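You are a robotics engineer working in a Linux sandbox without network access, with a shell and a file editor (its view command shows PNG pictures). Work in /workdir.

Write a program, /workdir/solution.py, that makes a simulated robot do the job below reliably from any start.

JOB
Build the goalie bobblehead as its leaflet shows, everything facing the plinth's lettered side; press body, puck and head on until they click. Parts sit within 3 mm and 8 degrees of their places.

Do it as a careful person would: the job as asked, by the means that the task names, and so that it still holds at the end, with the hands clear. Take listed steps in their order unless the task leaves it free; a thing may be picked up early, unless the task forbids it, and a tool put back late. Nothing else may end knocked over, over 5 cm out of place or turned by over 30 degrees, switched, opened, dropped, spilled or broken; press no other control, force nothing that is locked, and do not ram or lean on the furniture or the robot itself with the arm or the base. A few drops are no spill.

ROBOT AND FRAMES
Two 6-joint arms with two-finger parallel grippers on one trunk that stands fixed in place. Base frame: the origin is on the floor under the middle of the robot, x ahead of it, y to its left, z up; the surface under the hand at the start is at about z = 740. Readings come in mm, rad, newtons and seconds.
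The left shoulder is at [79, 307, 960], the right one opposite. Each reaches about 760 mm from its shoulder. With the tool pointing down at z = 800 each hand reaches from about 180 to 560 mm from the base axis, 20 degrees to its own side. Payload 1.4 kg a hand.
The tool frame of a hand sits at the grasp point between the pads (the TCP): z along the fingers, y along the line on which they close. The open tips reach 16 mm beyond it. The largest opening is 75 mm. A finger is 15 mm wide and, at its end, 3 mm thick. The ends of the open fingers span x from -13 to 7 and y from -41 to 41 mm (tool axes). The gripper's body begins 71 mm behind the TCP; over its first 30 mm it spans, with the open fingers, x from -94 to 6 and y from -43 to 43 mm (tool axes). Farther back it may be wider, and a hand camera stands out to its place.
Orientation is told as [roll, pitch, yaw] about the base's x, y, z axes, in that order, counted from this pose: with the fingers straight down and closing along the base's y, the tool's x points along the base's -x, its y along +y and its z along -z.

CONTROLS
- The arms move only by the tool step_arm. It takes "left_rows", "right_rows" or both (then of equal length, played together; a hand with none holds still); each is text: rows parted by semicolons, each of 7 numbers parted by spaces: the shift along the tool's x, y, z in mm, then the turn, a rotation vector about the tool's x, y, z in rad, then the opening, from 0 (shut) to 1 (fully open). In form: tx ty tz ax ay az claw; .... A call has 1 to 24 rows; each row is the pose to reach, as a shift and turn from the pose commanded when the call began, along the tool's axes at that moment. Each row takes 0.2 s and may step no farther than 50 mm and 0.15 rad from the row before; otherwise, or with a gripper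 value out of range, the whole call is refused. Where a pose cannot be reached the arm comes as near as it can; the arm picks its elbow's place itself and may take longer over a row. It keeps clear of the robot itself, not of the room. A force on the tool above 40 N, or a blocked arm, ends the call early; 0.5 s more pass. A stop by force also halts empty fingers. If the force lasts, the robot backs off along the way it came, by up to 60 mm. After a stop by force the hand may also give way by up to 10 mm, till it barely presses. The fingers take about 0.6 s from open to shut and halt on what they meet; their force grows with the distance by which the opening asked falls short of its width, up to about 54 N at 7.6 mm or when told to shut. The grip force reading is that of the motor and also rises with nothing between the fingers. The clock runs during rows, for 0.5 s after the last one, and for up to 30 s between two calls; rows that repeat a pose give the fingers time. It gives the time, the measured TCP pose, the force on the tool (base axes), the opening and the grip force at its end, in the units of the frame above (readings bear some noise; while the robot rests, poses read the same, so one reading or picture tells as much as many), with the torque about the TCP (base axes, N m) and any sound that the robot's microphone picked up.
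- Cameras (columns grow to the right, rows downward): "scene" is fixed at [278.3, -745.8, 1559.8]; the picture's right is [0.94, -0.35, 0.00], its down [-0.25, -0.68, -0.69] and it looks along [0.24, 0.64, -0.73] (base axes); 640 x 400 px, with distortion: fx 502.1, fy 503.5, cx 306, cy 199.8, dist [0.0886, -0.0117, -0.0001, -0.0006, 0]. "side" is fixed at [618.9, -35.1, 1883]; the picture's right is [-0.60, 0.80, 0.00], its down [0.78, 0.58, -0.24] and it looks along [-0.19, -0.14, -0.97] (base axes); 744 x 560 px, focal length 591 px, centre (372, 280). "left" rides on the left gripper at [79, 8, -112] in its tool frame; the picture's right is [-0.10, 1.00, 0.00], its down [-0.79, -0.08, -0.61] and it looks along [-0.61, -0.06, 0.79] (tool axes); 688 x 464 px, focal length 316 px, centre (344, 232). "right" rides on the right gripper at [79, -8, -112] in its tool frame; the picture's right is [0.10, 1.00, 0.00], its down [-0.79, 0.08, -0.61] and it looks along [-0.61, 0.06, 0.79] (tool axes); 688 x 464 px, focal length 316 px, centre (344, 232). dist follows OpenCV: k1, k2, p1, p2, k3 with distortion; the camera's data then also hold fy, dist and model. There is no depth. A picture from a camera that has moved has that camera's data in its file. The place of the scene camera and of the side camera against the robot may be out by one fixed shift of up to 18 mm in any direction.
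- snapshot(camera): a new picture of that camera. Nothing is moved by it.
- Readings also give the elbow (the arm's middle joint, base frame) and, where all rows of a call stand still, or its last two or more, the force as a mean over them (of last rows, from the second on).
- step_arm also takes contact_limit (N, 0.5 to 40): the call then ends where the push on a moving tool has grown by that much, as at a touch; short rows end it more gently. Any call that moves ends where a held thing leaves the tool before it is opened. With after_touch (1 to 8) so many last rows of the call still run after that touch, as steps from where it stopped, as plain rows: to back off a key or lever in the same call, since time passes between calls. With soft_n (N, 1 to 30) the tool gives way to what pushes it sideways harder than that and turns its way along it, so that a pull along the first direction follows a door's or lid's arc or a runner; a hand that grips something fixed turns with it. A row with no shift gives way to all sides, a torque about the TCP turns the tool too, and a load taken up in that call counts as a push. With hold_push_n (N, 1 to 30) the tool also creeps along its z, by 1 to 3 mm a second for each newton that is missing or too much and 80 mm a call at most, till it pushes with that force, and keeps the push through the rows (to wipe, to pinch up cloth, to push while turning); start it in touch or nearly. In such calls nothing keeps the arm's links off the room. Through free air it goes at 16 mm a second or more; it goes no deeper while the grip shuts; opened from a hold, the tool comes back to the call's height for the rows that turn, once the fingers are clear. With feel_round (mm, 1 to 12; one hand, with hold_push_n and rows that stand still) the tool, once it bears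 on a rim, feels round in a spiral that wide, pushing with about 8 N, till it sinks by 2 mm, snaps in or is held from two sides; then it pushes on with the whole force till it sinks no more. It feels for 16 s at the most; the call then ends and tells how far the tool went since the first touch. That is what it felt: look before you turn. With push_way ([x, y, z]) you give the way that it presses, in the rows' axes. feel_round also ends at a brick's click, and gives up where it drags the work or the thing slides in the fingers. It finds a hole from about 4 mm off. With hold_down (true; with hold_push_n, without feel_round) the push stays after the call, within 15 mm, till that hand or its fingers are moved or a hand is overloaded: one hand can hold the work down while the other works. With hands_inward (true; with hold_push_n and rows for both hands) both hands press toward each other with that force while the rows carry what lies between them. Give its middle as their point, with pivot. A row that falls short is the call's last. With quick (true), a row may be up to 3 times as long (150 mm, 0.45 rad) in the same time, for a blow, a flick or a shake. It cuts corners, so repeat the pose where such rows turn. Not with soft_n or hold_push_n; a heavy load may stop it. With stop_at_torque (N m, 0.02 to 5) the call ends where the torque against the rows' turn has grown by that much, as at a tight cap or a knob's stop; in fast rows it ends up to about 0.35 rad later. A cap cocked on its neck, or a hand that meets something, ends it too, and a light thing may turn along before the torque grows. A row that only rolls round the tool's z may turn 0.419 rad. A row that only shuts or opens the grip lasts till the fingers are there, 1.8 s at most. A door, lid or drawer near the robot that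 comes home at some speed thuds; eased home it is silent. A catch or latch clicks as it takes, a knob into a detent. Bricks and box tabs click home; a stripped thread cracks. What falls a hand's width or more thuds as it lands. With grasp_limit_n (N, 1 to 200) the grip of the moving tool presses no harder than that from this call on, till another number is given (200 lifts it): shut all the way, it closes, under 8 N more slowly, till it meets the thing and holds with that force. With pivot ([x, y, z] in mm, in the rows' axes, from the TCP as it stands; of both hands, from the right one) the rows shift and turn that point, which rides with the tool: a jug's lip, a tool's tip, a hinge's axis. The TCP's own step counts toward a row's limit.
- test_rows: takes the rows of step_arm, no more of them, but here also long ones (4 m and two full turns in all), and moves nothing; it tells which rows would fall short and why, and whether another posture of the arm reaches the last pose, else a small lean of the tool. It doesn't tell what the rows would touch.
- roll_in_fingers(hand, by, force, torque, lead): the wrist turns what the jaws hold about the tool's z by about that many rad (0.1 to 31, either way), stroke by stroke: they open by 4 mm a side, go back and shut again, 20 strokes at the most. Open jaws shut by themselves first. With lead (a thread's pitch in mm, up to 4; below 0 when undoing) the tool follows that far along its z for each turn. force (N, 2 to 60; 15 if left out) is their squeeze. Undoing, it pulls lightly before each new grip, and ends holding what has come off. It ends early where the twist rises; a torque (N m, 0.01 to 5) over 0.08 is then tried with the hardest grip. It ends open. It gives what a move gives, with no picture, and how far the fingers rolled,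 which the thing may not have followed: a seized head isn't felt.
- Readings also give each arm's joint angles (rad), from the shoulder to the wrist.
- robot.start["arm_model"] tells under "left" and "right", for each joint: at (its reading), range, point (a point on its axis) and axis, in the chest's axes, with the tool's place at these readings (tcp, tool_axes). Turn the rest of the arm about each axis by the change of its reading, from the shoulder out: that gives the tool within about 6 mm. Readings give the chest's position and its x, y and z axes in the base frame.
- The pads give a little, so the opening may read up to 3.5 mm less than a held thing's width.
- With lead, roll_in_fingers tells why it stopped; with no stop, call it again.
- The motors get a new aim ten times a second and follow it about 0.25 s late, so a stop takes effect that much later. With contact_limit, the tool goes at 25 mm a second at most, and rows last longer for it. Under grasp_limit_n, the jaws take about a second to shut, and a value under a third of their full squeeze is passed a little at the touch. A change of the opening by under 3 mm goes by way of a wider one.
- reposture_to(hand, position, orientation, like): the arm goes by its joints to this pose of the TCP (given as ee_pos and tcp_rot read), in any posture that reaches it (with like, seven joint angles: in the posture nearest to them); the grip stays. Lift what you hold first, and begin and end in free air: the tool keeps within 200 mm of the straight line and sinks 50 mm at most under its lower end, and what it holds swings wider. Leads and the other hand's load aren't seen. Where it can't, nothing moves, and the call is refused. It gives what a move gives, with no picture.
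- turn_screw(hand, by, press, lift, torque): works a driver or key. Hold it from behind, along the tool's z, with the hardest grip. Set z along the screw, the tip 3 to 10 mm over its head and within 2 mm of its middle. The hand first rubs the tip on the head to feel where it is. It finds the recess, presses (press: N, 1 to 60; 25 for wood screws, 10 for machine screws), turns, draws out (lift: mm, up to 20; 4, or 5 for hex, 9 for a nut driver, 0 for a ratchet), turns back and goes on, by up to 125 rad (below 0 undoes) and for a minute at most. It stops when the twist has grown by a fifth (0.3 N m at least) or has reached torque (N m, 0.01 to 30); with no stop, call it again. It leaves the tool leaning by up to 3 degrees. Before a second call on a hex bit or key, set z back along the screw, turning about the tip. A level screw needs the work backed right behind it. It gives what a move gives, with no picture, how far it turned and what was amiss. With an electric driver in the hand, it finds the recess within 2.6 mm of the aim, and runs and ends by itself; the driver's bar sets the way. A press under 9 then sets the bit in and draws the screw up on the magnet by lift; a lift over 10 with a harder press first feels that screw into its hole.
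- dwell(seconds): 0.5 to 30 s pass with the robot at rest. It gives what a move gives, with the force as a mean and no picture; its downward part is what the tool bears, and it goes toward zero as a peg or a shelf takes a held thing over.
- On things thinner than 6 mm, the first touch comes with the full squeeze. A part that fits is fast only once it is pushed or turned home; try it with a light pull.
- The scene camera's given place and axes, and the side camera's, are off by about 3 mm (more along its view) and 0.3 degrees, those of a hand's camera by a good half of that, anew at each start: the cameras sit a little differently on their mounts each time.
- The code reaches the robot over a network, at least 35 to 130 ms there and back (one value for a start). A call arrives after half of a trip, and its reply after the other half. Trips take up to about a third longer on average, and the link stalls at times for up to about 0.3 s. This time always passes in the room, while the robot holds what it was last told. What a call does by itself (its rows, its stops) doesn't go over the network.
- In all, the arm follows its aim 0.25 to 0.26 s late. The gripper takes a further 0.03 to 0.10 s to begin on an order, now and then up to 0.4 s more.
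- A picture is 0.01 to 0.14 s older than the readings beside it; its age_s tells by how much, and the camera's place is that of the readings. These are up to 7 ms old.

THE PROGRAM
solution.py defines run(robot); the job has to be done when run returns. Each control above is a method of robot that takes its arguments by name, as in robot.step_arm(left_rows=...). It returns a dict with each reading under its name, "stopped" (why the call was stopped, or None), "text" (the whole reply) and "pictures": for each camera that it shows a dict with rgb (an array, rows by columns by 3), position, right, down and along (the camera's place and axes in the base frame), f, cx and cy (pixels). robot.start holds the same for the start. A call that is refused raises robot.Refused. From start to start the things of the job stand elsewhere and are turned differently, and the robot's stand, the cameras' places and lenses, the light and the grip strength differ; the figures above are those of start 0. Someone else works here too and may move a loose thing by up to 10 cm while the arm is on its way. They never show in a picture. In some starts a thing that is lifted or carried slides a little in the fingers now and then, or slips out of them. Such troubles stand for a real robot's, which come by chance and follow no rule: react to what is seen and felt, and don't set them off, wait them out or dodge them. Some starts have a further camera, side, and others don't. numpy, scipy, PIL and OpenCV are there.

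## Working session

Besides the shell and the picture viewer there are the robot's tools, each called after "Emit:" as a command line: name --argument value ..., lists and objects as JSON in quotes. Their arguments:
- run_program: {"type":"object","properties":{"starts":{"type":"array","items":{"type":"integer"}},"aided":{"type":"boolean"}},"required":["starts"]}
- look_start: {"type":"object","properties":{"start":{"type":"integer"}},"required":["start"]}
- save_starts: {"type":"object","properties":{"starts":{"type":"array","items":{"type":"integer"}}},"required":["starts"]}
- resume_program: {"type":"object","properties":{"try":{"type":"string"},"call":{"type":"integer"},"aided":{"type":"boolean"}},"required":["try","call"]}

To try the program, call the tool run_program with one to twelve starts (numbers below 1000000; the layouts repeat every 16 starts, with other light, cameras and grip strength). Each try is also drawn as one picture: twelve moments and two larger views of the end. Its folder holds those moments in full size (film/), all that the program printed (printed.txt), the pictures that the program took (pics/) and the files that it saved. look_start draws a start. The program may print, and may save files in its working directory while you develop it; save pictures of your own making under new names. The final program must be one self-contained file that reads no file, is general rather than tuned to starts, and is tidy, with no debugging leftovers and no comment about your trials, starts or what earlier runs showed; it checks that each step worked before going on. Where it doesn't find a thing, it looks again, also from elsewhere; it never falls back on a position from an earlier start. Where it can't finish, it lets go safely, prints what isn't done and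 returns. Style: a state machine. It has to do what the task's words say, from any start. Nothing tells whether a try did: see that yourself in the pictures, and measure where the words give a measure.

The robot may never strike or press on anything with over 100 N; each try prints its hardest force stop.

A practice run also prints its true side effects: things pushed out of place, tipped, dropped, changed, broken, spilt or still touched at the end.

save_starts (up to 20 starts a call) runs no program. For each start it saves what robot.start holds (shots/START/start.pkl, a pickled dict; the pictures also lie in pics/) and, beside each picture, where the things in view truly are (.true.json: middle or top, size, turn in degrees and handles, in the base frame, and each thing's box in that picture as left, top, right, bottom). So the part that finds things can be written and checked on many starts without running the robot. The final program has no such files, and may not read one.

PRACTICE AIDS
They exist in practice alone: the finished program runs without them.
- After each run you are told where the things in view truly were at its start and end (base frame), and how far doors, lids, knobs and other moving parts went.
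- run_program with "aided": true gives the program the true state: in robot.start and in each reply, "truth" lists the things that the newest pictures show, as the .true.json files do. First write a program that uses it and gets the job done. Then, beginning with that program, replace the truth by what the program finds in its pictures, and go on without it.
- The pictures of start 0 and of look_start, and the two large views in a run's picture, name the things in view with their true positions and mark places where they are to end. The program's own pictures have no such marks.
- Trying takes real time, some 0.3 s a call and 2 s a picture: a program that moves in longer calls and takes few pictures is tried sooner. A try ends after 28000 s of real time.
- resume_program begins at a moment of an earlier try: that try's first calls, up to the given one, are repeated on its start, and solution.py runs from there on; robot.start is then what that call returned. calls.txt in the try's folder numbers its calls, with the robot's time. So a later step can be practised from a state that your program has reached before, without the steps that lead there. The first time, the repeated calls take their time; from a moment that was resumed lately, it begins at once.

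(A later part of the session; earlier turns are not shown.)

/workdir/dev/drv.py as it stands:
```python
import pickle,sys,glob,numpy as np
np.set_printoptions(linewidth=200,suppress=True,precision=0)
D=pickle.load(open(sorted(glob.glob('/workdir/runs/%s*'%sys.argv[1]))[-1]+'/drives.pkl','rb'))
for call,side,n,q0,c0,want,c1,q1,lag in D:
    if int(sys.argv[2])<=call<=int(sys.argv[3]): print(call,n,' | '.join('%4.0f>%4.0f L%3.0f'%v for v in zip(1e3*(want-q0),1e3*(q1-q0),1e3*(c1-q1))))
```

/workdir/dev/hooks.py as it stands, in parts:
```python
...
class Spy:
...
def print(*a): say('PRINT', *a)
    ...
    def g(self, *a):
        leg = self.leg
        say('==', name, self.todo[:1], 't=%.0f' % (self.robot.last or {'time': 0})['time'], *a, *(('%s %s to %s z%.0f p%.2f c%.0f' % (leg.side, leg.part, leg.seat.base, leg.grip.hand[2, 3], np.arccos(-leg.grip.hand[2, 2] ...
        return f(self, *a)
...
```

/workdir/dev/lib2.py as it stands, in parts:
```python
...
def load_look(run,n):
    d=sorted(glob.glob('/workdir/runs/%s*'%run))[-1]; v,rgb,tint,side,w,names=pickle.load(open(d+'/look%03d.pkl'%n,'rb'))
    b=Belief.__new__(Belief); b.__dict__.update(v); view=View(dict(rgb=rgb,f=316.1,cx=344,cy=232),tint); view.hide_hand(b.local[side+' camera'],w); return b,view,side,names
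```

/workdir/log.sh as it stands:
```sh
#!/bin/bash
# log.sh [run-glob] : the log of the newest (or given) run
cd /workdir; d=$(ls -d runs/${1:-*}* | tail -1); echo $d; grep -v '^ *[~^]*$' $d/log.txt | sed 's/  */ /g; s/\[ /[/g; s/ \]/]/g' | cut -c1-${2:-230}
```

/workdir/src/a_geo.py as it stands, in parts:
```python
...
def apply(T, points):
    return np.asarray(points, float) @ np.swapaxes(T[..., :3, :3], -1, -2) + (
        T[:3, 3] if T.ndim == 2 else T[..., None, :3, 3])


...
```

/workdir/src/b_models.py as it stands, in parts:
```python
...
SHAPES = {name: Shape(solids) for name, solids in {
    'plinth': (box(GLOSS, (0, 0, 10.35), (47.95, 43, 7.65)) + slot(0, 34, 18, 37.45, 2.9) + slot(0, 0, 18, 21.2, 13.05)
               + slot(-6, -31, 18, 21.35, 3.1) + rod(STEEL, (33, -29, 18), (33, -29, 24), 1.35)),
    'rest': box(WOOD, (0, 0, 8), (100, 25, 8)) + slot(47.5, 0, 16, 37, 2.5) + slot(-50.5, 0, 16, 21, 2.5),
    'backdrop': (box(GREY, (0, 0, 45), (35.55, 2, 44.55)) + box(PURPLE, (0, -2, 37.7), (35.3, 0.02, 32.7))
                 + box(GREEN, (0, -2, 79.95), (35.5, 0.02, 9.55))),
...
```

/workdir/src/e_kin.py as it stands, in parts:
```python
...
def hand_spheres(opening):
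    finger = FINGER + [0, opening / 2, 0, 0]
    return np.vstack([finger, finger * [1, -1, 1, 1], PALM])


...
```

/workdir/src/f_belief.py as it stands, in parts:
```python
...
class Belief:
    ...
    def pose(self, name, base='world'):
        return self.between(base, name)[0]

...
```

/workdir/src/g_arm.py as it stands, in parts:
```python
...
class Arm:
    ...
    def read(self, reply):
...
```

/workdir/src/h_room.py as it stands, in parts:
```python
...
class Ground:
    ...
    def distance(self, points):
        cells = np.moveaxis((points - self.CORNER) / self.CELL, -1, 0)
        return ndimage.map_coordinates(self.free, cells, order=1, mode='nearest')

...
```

```bash
cd /workdir; for s in 1 2 5; do ./log.sh 015_start$s 150 | grep -v -E "\] (look|steer|== (choose|survey|start|release)|recognise)"; done
```

```text
runs/015_start1
[22] == reach ['backdrop'] t=40 right backdrop to plinth z52 p0.40 c12 [0. 34.]
[35] shut 71.1
[51] lower [-0. -0.8 -3.9 -1.3 -0.7 0.7] w=71.1
[52] press 2 h -3.9 -> -11.3 [-0.2 -0.8] F [3.7 2.5 0.3]
[53] press 2 h -11.3 -> -12.9 [-0.3 -1.1] F [2.6 0.9 5.6]
[54] press 2 h -12.9 -> -13.0 [-0.2 -1.] F [-0.9 0. 2.8]
[57] SEATED backdrop [-0.3 -0.1 0.9 -0.1 -0.1 -0.1] eye [0.05 -0.69 0.72] misses []
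[59] TRUTH backdrop board [489.0, -150.0, 791.0] -90.0 -> [487.0, -150.0, 791.0] -90.0 tilt 3 [746.0, 836.0]
[60] PRINT backdrop: 0.8 mm and 3.2 degrees from its place 0.886129734714638 [0.34 -0.3 0.62 0.05 0. 0.]
[62] == reach ['body'] t=112 right body to plinth z86 p0.25 c14 [0. 0.]
[73] shut 54.9
[85] lower [0.1 -1.2 -2.8 -1.4 -0.9 0.5] w=54.1
[86] TEXT heard: snap
[86] press 2 h -2.8 -> -6.3 [-0.1 -1.2] F [5.9 2. 3.7]
[88] SEATED body [0.3 -0.2 1.1 -0.2 -0.4 0.4] eye [0.03 -0.53 0.85] misses []
[91] PRINT body: 0.7 mm and 0.4 degrees from its place 0.6861437308798646 [0.09 -0.12 0.64 -0. -0. 0.01]
[93] == reach ['stick'] t=170 right stick to plinth z81 p0.44 c17 [-6. -31.]
[104] shut 4.7
[114] lower [-0.2 0.1 -1.6 -1.1 -1. -0.5] w=4.7
[115] press 2 h -1.6 -> -9.4 [0.1 0.7] F [4.4 2.7 -0.5]
[116] press 2 h -9.4 -> -10.1 [0.6 0.6] F [3. 4.1 4.3]
[119] SEATED stick [1.6 1.2 -0. 0.6 -1.4 -1.] eye [-0.14 -0.61 0.78] misses []
[122] PRINT stick: 1.5 mm and 1.1 degrees from its place 0.7673785819184878 [1.04 0.35 1.08 0.01 -0.02 -0.01]
[124] == reach ['puck'] t=222 right puck to plinth z20 p0.70 c27 [33. -29.]
[126] TRUTH tiny puck [475.0, -49.0, 745.0] -39.0 -> [520.0, 27.0, 745.0] -27.0 tilt 0 [740.0, 750.0]
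[127] PRINT reach: the puck is not seen where it was
[127] == recover ['puck'] t=228 w=32.1
[147] == reach ['puck'] t=271 right puck to plinth z20 p0.70 c29 [33. -29.]
[162] shut 16.4
[177] TRUTH backdrop board [487.0, -150.0, 791.0] -90.0 -> [490.0, -150.0, 791.0] -89.0 tilt 0 [746.0, 836.0]
[183] lower [0.2 0.5 -1.6 -2.9 0.1 0.2] w=16.4
[184] press 2 h -1.6 -> -5.2 [-0.3 1.3] F [1.7 1. 2.3]
[185] TEXT heard: snap
[185] press 2 h -5.2 -> -7.6 [-0.2 1.1] F [-0.9 -0.5 6.4]
[187] SEATED puck [-0.3 2.2 -0.8 0.3 0.2 0.1] eye [0.05 -0.93 0.37] misses []
[190] PRINT puck: 0.3 mm and 2.0 degrees from its place 0.6961427471245532 [0.22 -0.17 -0.02 -0.02 0.03 0.]
[193] == reach ['head'] t=344 right head to body z46 p0.40 c12 [0. 0.]
[205] shut 53.0
[217] lower [-0.3 -0.9 -2.8 -1.8 -1.2 0.6] w=53.0
[218] press 2 h -2.8 -> -12.7 [0.4 -0.5] F [6.1 2.9 1.2]
[219] press 2 h -12.7 -> -14.4 [0.6 -0.5] F [5.2 2. 1.2]
[220] press 2 h -14.4 -> -14.6 [0.3 -0.6] F [2.1 -1. -1.1]
[222] press 4 h -14.6 -> -14.6 [0.1 -0.6] F [1.4 0.5 -1.2]
[224] press 8 h -14.6 -> -15.6 [0.1 -1.7] F [1.1 0.3 1.3]
[225] press 8 h -15.6 -> -15.6 [-0.1 -2.] F [2. 0. 0.9]
[227] press 12 h -15.4 -> -22.3 [0.4 -4.8] F [3.8 1.5 3.8]
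[228] press 12 h -22.3 -> -21.8 [0.5 -5.] F [-0.8 0.3 2.]
[230] TRUTH goalie body [448.0, -151.0, 799.0] -88.0 -> [442.0, -152.0, 798.0] -89.0 tilt 10 [749.0, 848.0]
[230] TEXT heard: pop, snap
[230] press 16 h -21.8 -> -36.8 [3.4 -17.8] F [3.6 2.6 7.3]
[232] SEATED head [0.6 -8.3 -24.8 -11.7 -1.8 0.8] eye [0.05 -0.71 0.71] misses []
[233] TRUTH goalie body [442.0, -152.0, 798.0] -89.0 -> [449.0, -151.0, 799.0] -89.0 tilt 0 [752.0, 845.0]
[233] TRUTH polar bear head [432.0, -153.0, 884.0] 2.0 -> [453.0, -151.0, 884.0] 2.0 tilt 1 [852.0, 916.0]
[235] PRINT head: 7.2 mm and 9.2 degrees from its place 0.4696274852387742 [0.48 -1.8 -6.99 0.16 0. -0.]
[235] == finish [] t=424 w=74.9
runs/015_start2
[23] == reach ['backdrop'] t=48 right head to world z46 p0.40 c24 [360. -120.]
[33] shut 46.9
[44] lower [-1.7 1.3 0.6 -0.4 0. 0.3] w=46.9
[50] == reach ['backdrop'] t=101 right backdrop to plinth z50 p0.85 c15 [0. 34.]
[61] TRUTH backdrop board [606.0, 38.0, 791.0] -14.0 -> [602.0, 37.0, 791.0] -14.0 tilt 0 [746.0, 836.0]
[63] TRUTH backdrop board [603.0, 37.0, 791.0] -14.0 -> [605.0, 40.0, 791.0] -14.0 tilt 4 [746.0, 836.0]
[72] shut 70.8
[73] TRUTH goalie stick [505.0, 62.0, 787.0] -14.0 -> [501.0, 62.0, 787.0] -15.0 tilt 0 [747.0, 827.0]
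[95] lower [-0.2 0.3 -0.2 -0.9 -0.1 -0.1] w=70.8
[96] press 2 h -0.2 -> -0.3 [-0.2 1.6] F [2.9 6.2 2.2]
[98] press 4 h 0.6 -> -1.2 [-0. 1.1] F [-0.8 -1.6 5.1]
[99] press 4 h -1.2 -> -1.0 [-0.3 1.3] F [0.4 -0.6 6.1]
[108] lower [0.4 -1.4 -5.8 -0.8 -0.2 0.2] w=70.8
[109] press 2 h -5.8 -> -11.4 [0.3 -0.6] F [2.5 4.9 5.1]
[110] press 2 h -11.4 -> -12.2 [0. -1.3] F [-4.3 -8.4 1.5]
[113] SEATED backdrop [-0.8 -2.9 2. -0.1 -0. -0.2] eye [0.08 -0.91 0.4] misses [[-0.2, 0.3]]
[116] PRINT backdrop: 0.5 mm and 0.9 degrees from its place 0.911241608430032 [0.35 -0.14 0.36 0.02 0. 0.]
[118] == reach ['body'] t=210 left body to world z69 p0.70 c26 [360. 0.]
[132] shut 58.3
[134] PRINT grasp: the left hand is held up
[134] == recover ['body'] t=245 w=58.3
[136] PRINT recover: the left hand is held up
[136] == recover ['body'] t=248 w=58.3
[160] lower [-2. 0.6 -1.4 0. 0.2 -1.3] w=58.3
[166] == reach ['body'] t=312 left body to plinth z70 p0.55 c13 [0. 0.]
[178] shut 58.4
[189] lower [-0.5 -0.4 -1.6 -0.6 1.7 0.2] w=58.4
[190] TEXT heard: snap
[190] press 2 h -1.6 -> -6.0 [-0.4 -0.4] F [3.5 -0.5 -0.1]
[192] SEATED body [-0. 0.3 0.5 0.1 0. 0.3] eye [-0.03 -0.74 0.67] misses []
[195] PRINT body: 0.5 mm and 0.2 degrees from its place 0.6337828575377022 [0.13 -0.14 0.45 -0. -0. -0.]
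[197] == reach ['stick'] t=372 right stick to plinth z60 p0.87 c18 [-6. -31.]
[211] shut 5.4
[227] lower [-0. 0.4 0.2 -1.7 -1.2 -0.2] w=5.4
[228] press 2 h 0.2 -> -0.3 [-1. 1.5] F [0.1 4.5 1.5]
[230] press 4 h 0.8 -> -0.8 [-1. 1.3] F [-2.1 -2.5 4.6]
[231] press 4 h -0.8 -> -0.8 [-1.1 1.3] F [-2.6 -3.8 5.8]
[241] lower [-0.2 -0.5 0.3 -2.1 -1. 0.3] w=5.4
[242] press 2 h 0.3 -> -1.0 [0.4 1.4] F [1.3 2.6 4.]
[243] press 2 h -1.0 -> -0.9 [0.3 1.6] F [0. 0.1 5.1]
[245] press 4 h 1.1 -> -0.5 [-1.3 2.6] F [0.7 2.1 5.]
[246] press 4 h -0.5 -> -0.3 [-1.4 2.9] F [-1.2 -3.6 4.5]
[256] lower [-0.2 2.4 1.5 -0.5 -0.2 -1.1] w=5.4
[257] press 2 h 1.5 -> 1.3 [-0.6 3.9] F [2.3 4.6 0.6]
[259] press 4 h 1.2 -> 0.4 [-1.2 3.4] F [-0.5 1.7 2.1]
[273] lower [0.3 -1.8 -1.2 -1.2 -0.6 -0.] w=5.4
[274] press 2 h -1.2 -> -4.7 [0.2 -2.] F [0.4 0.8 4.2]
[275] press 2 h -4.7 -> -8.8 [-0.4 -1.8] F [-4.3 -5.8 6.3]
[276] press 2 h -8.8 -> -9.1 [-0.4 -1.9] F [-0.4 0.9 4.1]
[279] SEATED stick [0.3 1.4 1. 4. -0.8 -1.7] eye [-0.06 -0.92 0.4] misses [[-0.0, 0.4], [-0.2, -0.5], [-0.2, 2.4]]
[280] TRUTH goalie stick [394.0, 200.0, 789.0] -46.0 -> [398.0, 202.0, 789.0] -46.0 tilt 0 [749.0, 829.0]
[282] PRINT stick: 1.1 mm and 1.2 degrees from its place 0.7171763982764712 [0.77 0.2 0.78 -0.01 -0.01 -0.01]
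[284] == reach ['puck'] t=514 right puck to plinth z20 p0.70 c29 [33. -29.]
[295] shut 16.6
[321] lower [-0.4 -0.4 -1. -1.5 2.5 1.4] w=16.6
[322] TEXT heard: snap
[322] press 2 h -1.0 -> -5.6 [0.4 -0.4] F [6.1 5.5 -0.6]
[324] SEATED puck [0. -0.2 0.1 -0.5 0.2 -0.1] eye [0.06 -0.94 0.33] misses []
[327] PRINT puck: 0.4 mm and 0.4 degrees from its place 0.6420160875662955 [-0.37 0.12 -0.01 -0. -0. 0.]
[329] == reach ['head'] t=588 left head to body z46 p0.40 c12 [0. 0.]
[332] TRUTH polar bear head [364.0, -115.0, 772.0] 46.0 -> [454.0, -127.0, 772.0] 49.0 tilt 0 [740.0, 804.0]
[333] PRINT reach: the head is not seen where it was
[333] == recover ['head'] t=604 w=74.8
[352] == reach ['head'] t=646 left head to body z45 p0.55 c12 [0. 0.]
[367] shut 46.9
[369] PRINT grasp: the left hand is held up
[369] == recover ['head'] t=681 w=46.9
[371] PRINT recover: the left hand is held up
[371] == recover ['head'] t=684 w=46.9
[396] lower [-0.6 -0.5 -3. -2.1 1.8 -0.1] w=46.9
[397] press 2 h -3.0 -> -13.6 [-0.8 0.6] F [4.6 -0.1 1.]
[398] press 2 h -13.6 -> -15.2 [0.1 0.4] F [4.7 -0.4 2.9]
[399] press 2 h -15.2 -> -15.1 [0.2 0.3] F [2.6 0.4 -2.]
[401] press 4 h -14.8 -> -15.2 [0.2 -0.8] F [-0.4 -0.2 -0.4]
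[403] TEXT heard: pop
[403] press 8 h -14.8 -> -16.1 [-3.6 -3.3] F [0.7 -0.6 1.1]
[404] press 8 h -16.1 -> -16.1 [-3.7 -3.1] F [-1.5 0.1 1.8]
[406] TRUTH goalie body [422.0, 212.0, 798.0] -46.0 -> [424.0, 212.0, 798.0] -46.0 tilt 0 [751.0, 844.0]
[406] TEXT heard: snap
[406] press 12 h -15.3 -> -24.7 [1.9 1.7] F [5.6 -1.1 6.3]
[408] SEATED head [-0.2 0.1 -12.9 1.4 -1.5 0.2] eye [-0.77 -0.19 0.61] misses []
[411] PRINT head: 6.8 mm and 0.8 degrees from its place 0.614668836513452 [-1.01 1.02 -6.68 0. -0.01 0.]
[411] == finish [] t=766 w=75.1
runs/015_start5
[22] == reach ['backdrop'] t=42 right backdrop to plinth z52 p0.40 c12 [0. 34.]
[37] shut 70.8
[50] lower [0.2 -0.4 -5.5 -0.8 -1.2 -0.2] w=70.8
[51] press 2 h -5.5 -> -12.3 [-1. -0.6] F [5.5 2.4 1.]
[52] press 2 h -12.3 -> -13.5 [-0.8 -0.7] F [1.6 1.6 2.8]
[53] press 2 h -13.5 -> -13.5 [-0.7 -0.6] F [2.6 2. 2.4]
[56] SEATED backdrop [-0.7 0.6 0. -0.1 0.1 -0.1] eye [0.05 -0.69 0.72] misses []
[59] PRINT backdrop: 0.6 mm and 0.5 degrees from its place 0.8918835335317244 [0.29 -0.25 0.48 0.01 0. 0.]
[61] == reach ['body'] t=115 right body to plinth z70 p0.55 c12 [0. 0.]
[75] shut 58.5
[89] lower [0.4 -0.4 -2. -1. -1.1 -0.8] w=58.5
[90] TEXT heard: snap
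[90] press 2 h -2.0 -> -6.8 [-0.2 -0.7] F [5.3 2.8 0.2]
[92] SEATED body [0. 0.1 0.5 -0.1 -0. -0.3] eye [0.05 -0.73 0.69] misses []
[95] PRINT body: 0.4 mm and 0.4 degrees from its place 0.6240660131032592 [-0.03 0.01 0.42 -0. 0. -0.]
[97] == reach ['stick'] t=174 right stick to plinth z81 p0.44 c17 [-6. -31.]
[107] shut 4.7
[122] lower [0. 0.1 -1.6 -1. -1.1 -0.6] w=4.7
[123] press 2 h -1.6 -> -9.4 [0.5 0.6] F [5.5 4.7 -0.1]
[124] press 2 h -9.4 -> -10.4 [0.4 0.5] F [3.7 4.1 4.7]
[127] SEATED stick [0.5 1.2 -0.5 0.3 -0.6 -0.1] eye [-0.17 -0.6 0.78] misses []
[130] PRINT stick: 1.1 mm and 1.0 degrees from its place 0.7580071782500087 [0.71 0.17 0.84 0.01 -0.02 -0.01]
[132] == reach ['puck'] t=234 right puck to plinth z20 p0.70 c29 [33. -29.]
[143] shut 17.0
[158] lower [0.2 0.4 -1.1 -1.8 -0.3 1.4] w=17.0
[159] press 2 h -1.1 -> -3.4 [-0.2 1.] F [1.2 0.5 1.7]
[160] TEXT heard: snap
[160] press 2 h -3.4 -> -7.1 [-0.3 0.9] F [0.1 0.3 3.5]
[162] SEATED puck [-0. 1.6 -0.3 0.3 -0. 0.4] eye [0.06 -0.94 0.34] misses []
[165] PRINT puck: 0.3 mm and 0.6 degrees from its place 0.6695735375156765 [0.26 -0.04 -0.01 -0.01 0.01 0.]
[167] == reach ['head'] t=298 right head to body z46 p0.40 c12 [0. 0.]
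[179] shut 47.1
[191] lower [0.4 -0. -3.9 -2.1 0.1 -0.4] w=47.1
[192] press 2 h -3.9 -> -14.9 [0.6 -0.7] F [7.2 2.3 0.]
[193] press 2 h -14.9 -> -15.1 [0.3 -0.7] F [6.6 1.7 0.9]
[195] press 4 h -15.2 -> -15.9 [-0.2 -1.2] F [1.7 0.3 -0.2]
[197] press 8 h -15.6 -> -15.7 [0.1 -0.8] F [-1.3 -0.9 1.1]
[199] press 12 h -15.6 -> -16.6 [0.2 -1.3] F [-0.1 0.8 3.1]
[200] press 12 h -16.6 -> -16.9 [0.3 -1.6] F [0.6 1.1 3.7]
[202] press 16 h -16.7 -> -22.9 [1.1 -5.2] F [2.6 2.3 5.9]
[203] press 16 h -22.9 -> -23.1 [1. -5.2] F [1.3 0.2 6.6]
[205] TEXT heard: snap
[205] press 20 h -23.7 -> -39.6 [-0.4 0.8] F [6.9 1.8 9.3]
[207] SEATED head [-0.5 1.3 -27.7 -0.5 -0.1 -0.2] eye [0.41 -0.58 0.71] misses []
[210] PRINT head: 6.0 mm and 13.2 degrees from its place 0.3720025084787123 [1.47 -0.88 -5.77 0.18 0.14 -0.01]
[210] == finish [] t=378 w=74.8
```

```bash
cd /workdir; python3 -c "
from PIL import Image
ims=[Image.open('runs/015_start%d/film.png'%s) for s in (1,2,5)]; print(ims[0].size)
"; ./log.sh 015_start2 190 | tail -16 | grep -E "look|TRUTH"; ./log.sh 015_start5 190 | tail -22 | grep -E "look|TRUTH"
```

```text
(1280, 1000)
[402] look 96 head 0.71 [0. -0. 0. -0. -0. -0.] plinth 0.76 [-0.4 -0.4 -0.3 -0.1 0.1 0.] body 0.61 [0. -0. -0.1 -0. -0. -0.]
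[405] look 97 head 0.72 [0. 0. 0. 0. -0. -0.] plinth 0.69 [-0. 0.7 -0. 0.1 -0.1 0.] body 0.59 [0.1 -0.3 -0.7 1. -1.3 -0.6]
[406] TRUTH goalie body [422.0, 212.0, 798.0] -46.0 -> [424.0, 212.0, 798.0] -46.0 tilt 0 [751.0, 844.0]
[408] look 98 head 0.70 [0. -0. 0. -0. -0. -0.] plinth 0.68 [-0.1 -0.2 -0.6 -0.1 -0. 0.1] body 0.61 [0.2 -0.1 -0.1 -1.3 1.7 0.1]
[411] look 99 plinth 0.56 [0.8 -0.6 -0.1 -0.1 -0.2 0.1]
[194] look 55 head 0.61 [-0. 0. -0. 0. 0. -0.] plinth 0.76 [0.4 0.1 0.1 0. -0.1 0.] body 0.67 [0. -0. 0. -0. -0. 0.]
[196] look 56 head 0.62 [-0. 0. -0. 0. -0. -0.] plinth 0.75 [-0.3 -0.8 -0.4 -0.1 0. 0.] body 0.64 [0. -0. 0. 0. -0. -0.]
[198] look 57 head 0.62 [-0. 0. -0. -0. -0. -0.] plinth 0.77 [-0.1 -0.1 -0.2 -0. 0. -0.] body 0.66 [0. -0. 0. 0. 0. -0.]
[201] look 58 head 0.63 [-0. 0. -0. -0. -0. -0.] plinth 0.75 [0. -0.7 -0.3 -0.1 -0. 0.] body 0.64 [0. -0. -0. 0. 0. 0.]
[204] look 59 head 0.61 [-0.1 -0.1 -0.1 -0.4 0. -0.4] plinth 0.66 [1.3 -2.3 -0.1 0.1 -0. 0.4] body 0.62 [0.2 0.2 0.7 0.8 -0.1 -0.5]
[207] look 60 head 0.66 [0. -0.1 -0. -0.1 -0. -0.] plinth 0.73 [-1.2 2.1 0.3 0.1 0.1 -0.2] body 0.62 [0. -0.1 0.1 -0.1 -0. 0.]
[210] look 61 plinth 0.57 [-1.3 3.6 0.9 0.4 0.2 -0.2]
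```

View /workdir/runs/015_start2/film.png

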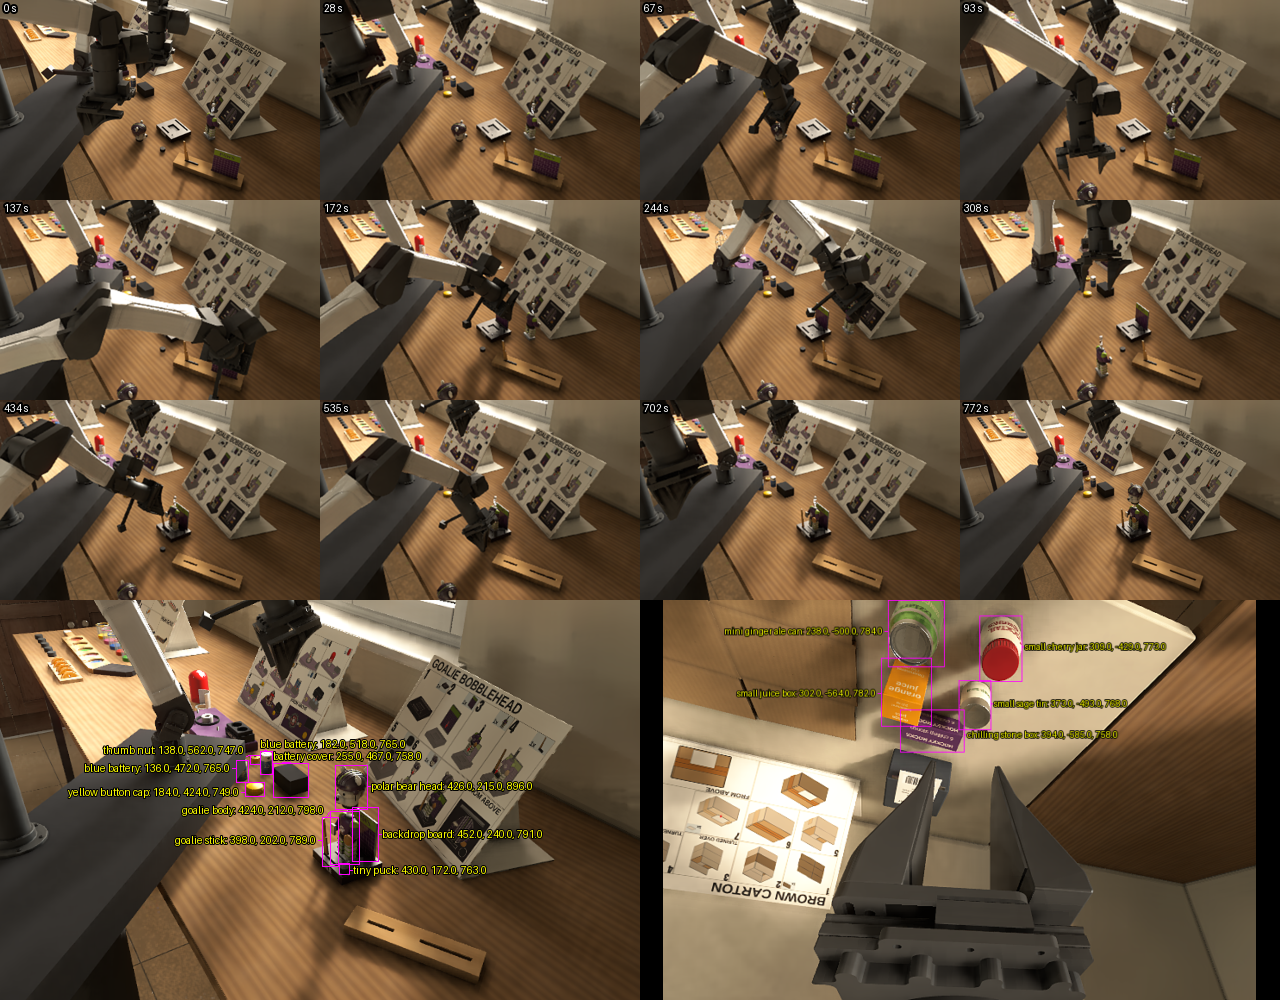

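```bash
cd /workdir && ./log.sh 015_start2 190 | awk -F'[][]' '($2>=97 && $2<=113)||($2>=208 && $2<=279)||($2>=130 && $2<=137)' | grep -E "look"; python3 dev/drv.py 015_start2 132 137; python3 dev/drv.py 015_start2 368 372; cat > /tmp/a.py <<'E'
exec(open('/workdir/dev/lib2.py').read())
for n in range(48,66):
    b,view,side,names=load_look('015_start2',n)
    if names!=('stick','plinth'): continue
    H=hand_spheres(5.4); g=SHAPES['body'].distance(apply(b.pose(side,'body'),H[:,:3]),H[:,3]); print(n,g.min().round(1),H[g.argmin()],apply(b.pose(side,'body'),H[g.argmin(),:3]),b.pose('stick','plinth')[:3,3],b.pose(side,'stick')[:3,3])
E
python3 /tmp/a.py
```

```text
[97] look 21 backdrop 0.92 [-0. 0. -0. 0. 0. 0.] plinth 0.84 [0.1 -0.2 -0.9 -0. 0. 0.]
[100] look 22 backdrop 0.92 [-0. 0. -0. 0. 0. 0.] plinth 0.61 [-0. -1.9 -0.7 -0. 0. 0.5]
[104] look 23 backdrop 0.94 [-0. -0. -0. 0. 0. 0.] plinth 0.81 [0.3 2.8 1.7 0.1 -0. -0.7]
[107] look 24 backdrop 0.92 [-0. -0. -0. 0. 0. 0.] plinth 0.84 [0.2 -0.5 -0.3 -0. 0. 0.]
[111] look 25 backdrop 0.92 [-0. 0. -0. 0. 0. 0.] plinth 0.77 [-0. -0.5 -0.6 0. 0. 0.1]
[113] look 26 backdrop 0.91 [-0. 0. -0. 0. 0. -0.] plinth 0.60 [0.8 3. 0.1 0. -0. 0.3]
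[131] look 31 body 0.63 [-0.6 -0. 0.6 0.1 0.1 0.]
[210] look 49 rest 0.73 [-0.3 -0.2 -0.1 0. 0.1 -0.] stick 0.78 [-0. -0. 0. -0. 0. 0.]
[213] look 50 stick 0.76 [1.8 -3.2 1.9 -5.4 -0.9 1.6]
[215] look 51 stick 0.76 [0. -0.4 0.1 -1. 0. -0.1] plinth 0.71 [-2.7 -1.2 -0.2 -0.1 0.1 0.1]
[217] look 52 stick 0.69 [0. -0.1 0. -0.5 -0. -0.1] plinth 0.68 [1.3 0. 0.2 -0.1 -0. -0.]
[222] look 53 stick 0.81 [-0. -0.1 0. -0.3 -0. -0.1] plinth 0.67 [0.6 -0. 0.6 0. -0.1 -0.2]
[225] look 54 stick 0.79 [-0. -0.1 -0. -0.2 0. -0.] plinth 0.67 [-0.4 -0.1 -0.1 -0. 0. -0.]
[229] look 55 stick 0.77 [0. 0.1 -0. 0.1 -0. -0.1] plinth 0.68 [-1. -0.3 -1.2 -0.1 0.1 0.]
[232] look 56 stick 0.78 [0. 0. -0. 0.1 -0. -0.1] plinth 0.54 [-1.1 -3.1 -1. -0.1 0.1 0.4]
[236] look 57 stick 0.73 [0.2 -1.2 0.3 -1.4 0.1 -1.] plinth 0.64 [1.1 4.1 1.8 0.1 -0.1 -0.6]
[239] look 58 stick 0.75 [-0. 0. -0. -0.2 -0. -0.1] plinth 0.66 [0.2 -0.3 0.4 0.1 -0. -0.1]
[244] look 59 stick 0.79 [-0. 0.1 -0. 0.3 -0. -0.2] plinth 0.63 [0.4 -1.5 -2.1 -0.2 0.1 0.2]
[247] look 60 stick 0.79 [0. 0.1 -0. 0.2 -0. -0.2] plinth 0.66 [-1. -0.2 -1.3 -0.1 0.1 0.1]
[251] look 61 stick 0.77 [-0. -0.1 0. -0.1 0. 0.] plinth 0.54 [0.5 0.1 0.2 0. -0.1 -0.1]
[255] look 62 stick 0.75 [-0. -0.1 0. -0.1 -0. -0.1] plinth 0.52 [-0.3 -0.1 0.9 0.1 -0. 0.1]
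[258] look 63 stick 0.77 [0. 0.1 -0. 0.2 -0. -0.1] plinth 0.67 [-0.4 0.1 0. -0.1 0.1 -0.1]
[260] look 64 stick 0.78 [0. 0. -0. 0.1 -0. -0.1] plinth 0.64 [-0.8 -0.3 -0.7 -0.1 0.1 0.]
[264] look 65 stick 0.71 [-0. -0. -0. -0.1 0. 0.] plinth 0.57 [1. 0.7 2.3 0.2 -0.2 -0.2]
[267] look 66 stick 0.75 [-0. 0.1 -0. 0.1 0. -0.] plinth 0.67 [0. 0.1 -0.1 -0. -0. -0.]
[269] look 67 stick 0.79 [-0. -0. 0. -0.1 0. 0.] plinth 0.69 [-0. 0.1 0. 0. -0. -0.]
[277] look 68 stick 0.73 [0.2 1.9 -0.3 2.9 -0.5 -2.2] plinth 0.66 [-0.3 -0.5 -1.7 -0.1 0.1 -0.1]
[279] look 69 stick 0.78 [-0. 0.9 -0.2 1.4 0.1 0.2] plinth 0.66 [0.2 0.1 0.3 0. -0. -0.1]
372 6   -1>  -3 L -2 |  -27>  -6 L-31 |  -72> -72 L-28 |   99> 101 L 15 |   -1>  -2 L-11 |   -1>  -2 L -9
51 41.3 [-1.  -4.2 14.5  1.5] [-35.76 -64.8   93.54] [-17.08 -68.13  52.88] [-24.75  -8.88  58.83]
52 9.8 [-1.  -4.2 14.5  1.5] [-27.21 -31.55  68.06] [ -8.17 -34.92  27.64] [-24.79  -9.56  58.59]
53 4.2 [-1.  -4.2 14.5  1.5] [-26.53 -26.03  61.53] [ -6.86 -29.71  21.36] [-24.77  -9.98  58.51]
54 4.3 [-1.  -4.2 14.5  1.5] [-26.69 -26.06  61.13] [ -6.74 -29.82  21.09] [-24.73 -10.2   58.44]
55 5.7 [-1.  -4.2 14.5  1.5] [-26.32 -27.47  58.04] [ -7.   -29.53  17.66] [-24.73 -10.34  58.4 ]
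56 6.1 [-1.  -4.2 14.5  1.5] [-26.11 -27.88  57.72] [ -7.08 -29.69  17.19] [-24.72 -10.35  58.45]
57 5.5 [ 2.  -4.2 14.5  1.5] [-26.11 -26.64  70.27] [ -7.54 -26.78  32.2 ] [-24.7  -10.35  58.47]
58 5.3 [-1.  -4.2 14.5  1.5] [-26.74 -27.13  63.93] [ -6.63 -30.18  23.99] [-24.87 -10.94  57.9 ]
59 6.3 [-1.  -4.2 14.5  1.5] [-25.24 -28.12  57.35] [ -5.75 -29.46  17.07] [-24.81 -11.21  57.91]
60 5.5 [-1.  -4.2 14.5  1.5] [-26.7  -27.35  58.13] [ -7.42 -28.14  17.74] [-24.73 -11.18  58.01]
61 10.8 [-1.  -4.2 14.5  1.5] [-27.28 -32.62  66.3 ] [ -7.97 -34.76  25.95] [-24.68 -11.14  58.07]
62 3.8 [-1.  -4.2 14.5  1.5] [-26.07 -25.64  63.23] [ -6.73 -27.86  22.92] [-24.68 -11.13  58.03]
63 4.4 [-1.  -4.2 14.5  1.5] [-25.75 -26.23  59.68] [ -6.54 -27.18  19.3 ] [-24.64 -11.13  58.01]
64 5.0 [-1.  -4.2 14.5  1.5] [-26.36 -26.85  58.81] [ -7.17 -27.67  18.41] [-24.6  -11.08  58.05]
65 8.7 [-1.  -4.2 14.5  1.5] [-24.46 -30.33  69.06] [ -4.73 -32.54  28.9 ] [-24.59 -11.07  58.07]
```

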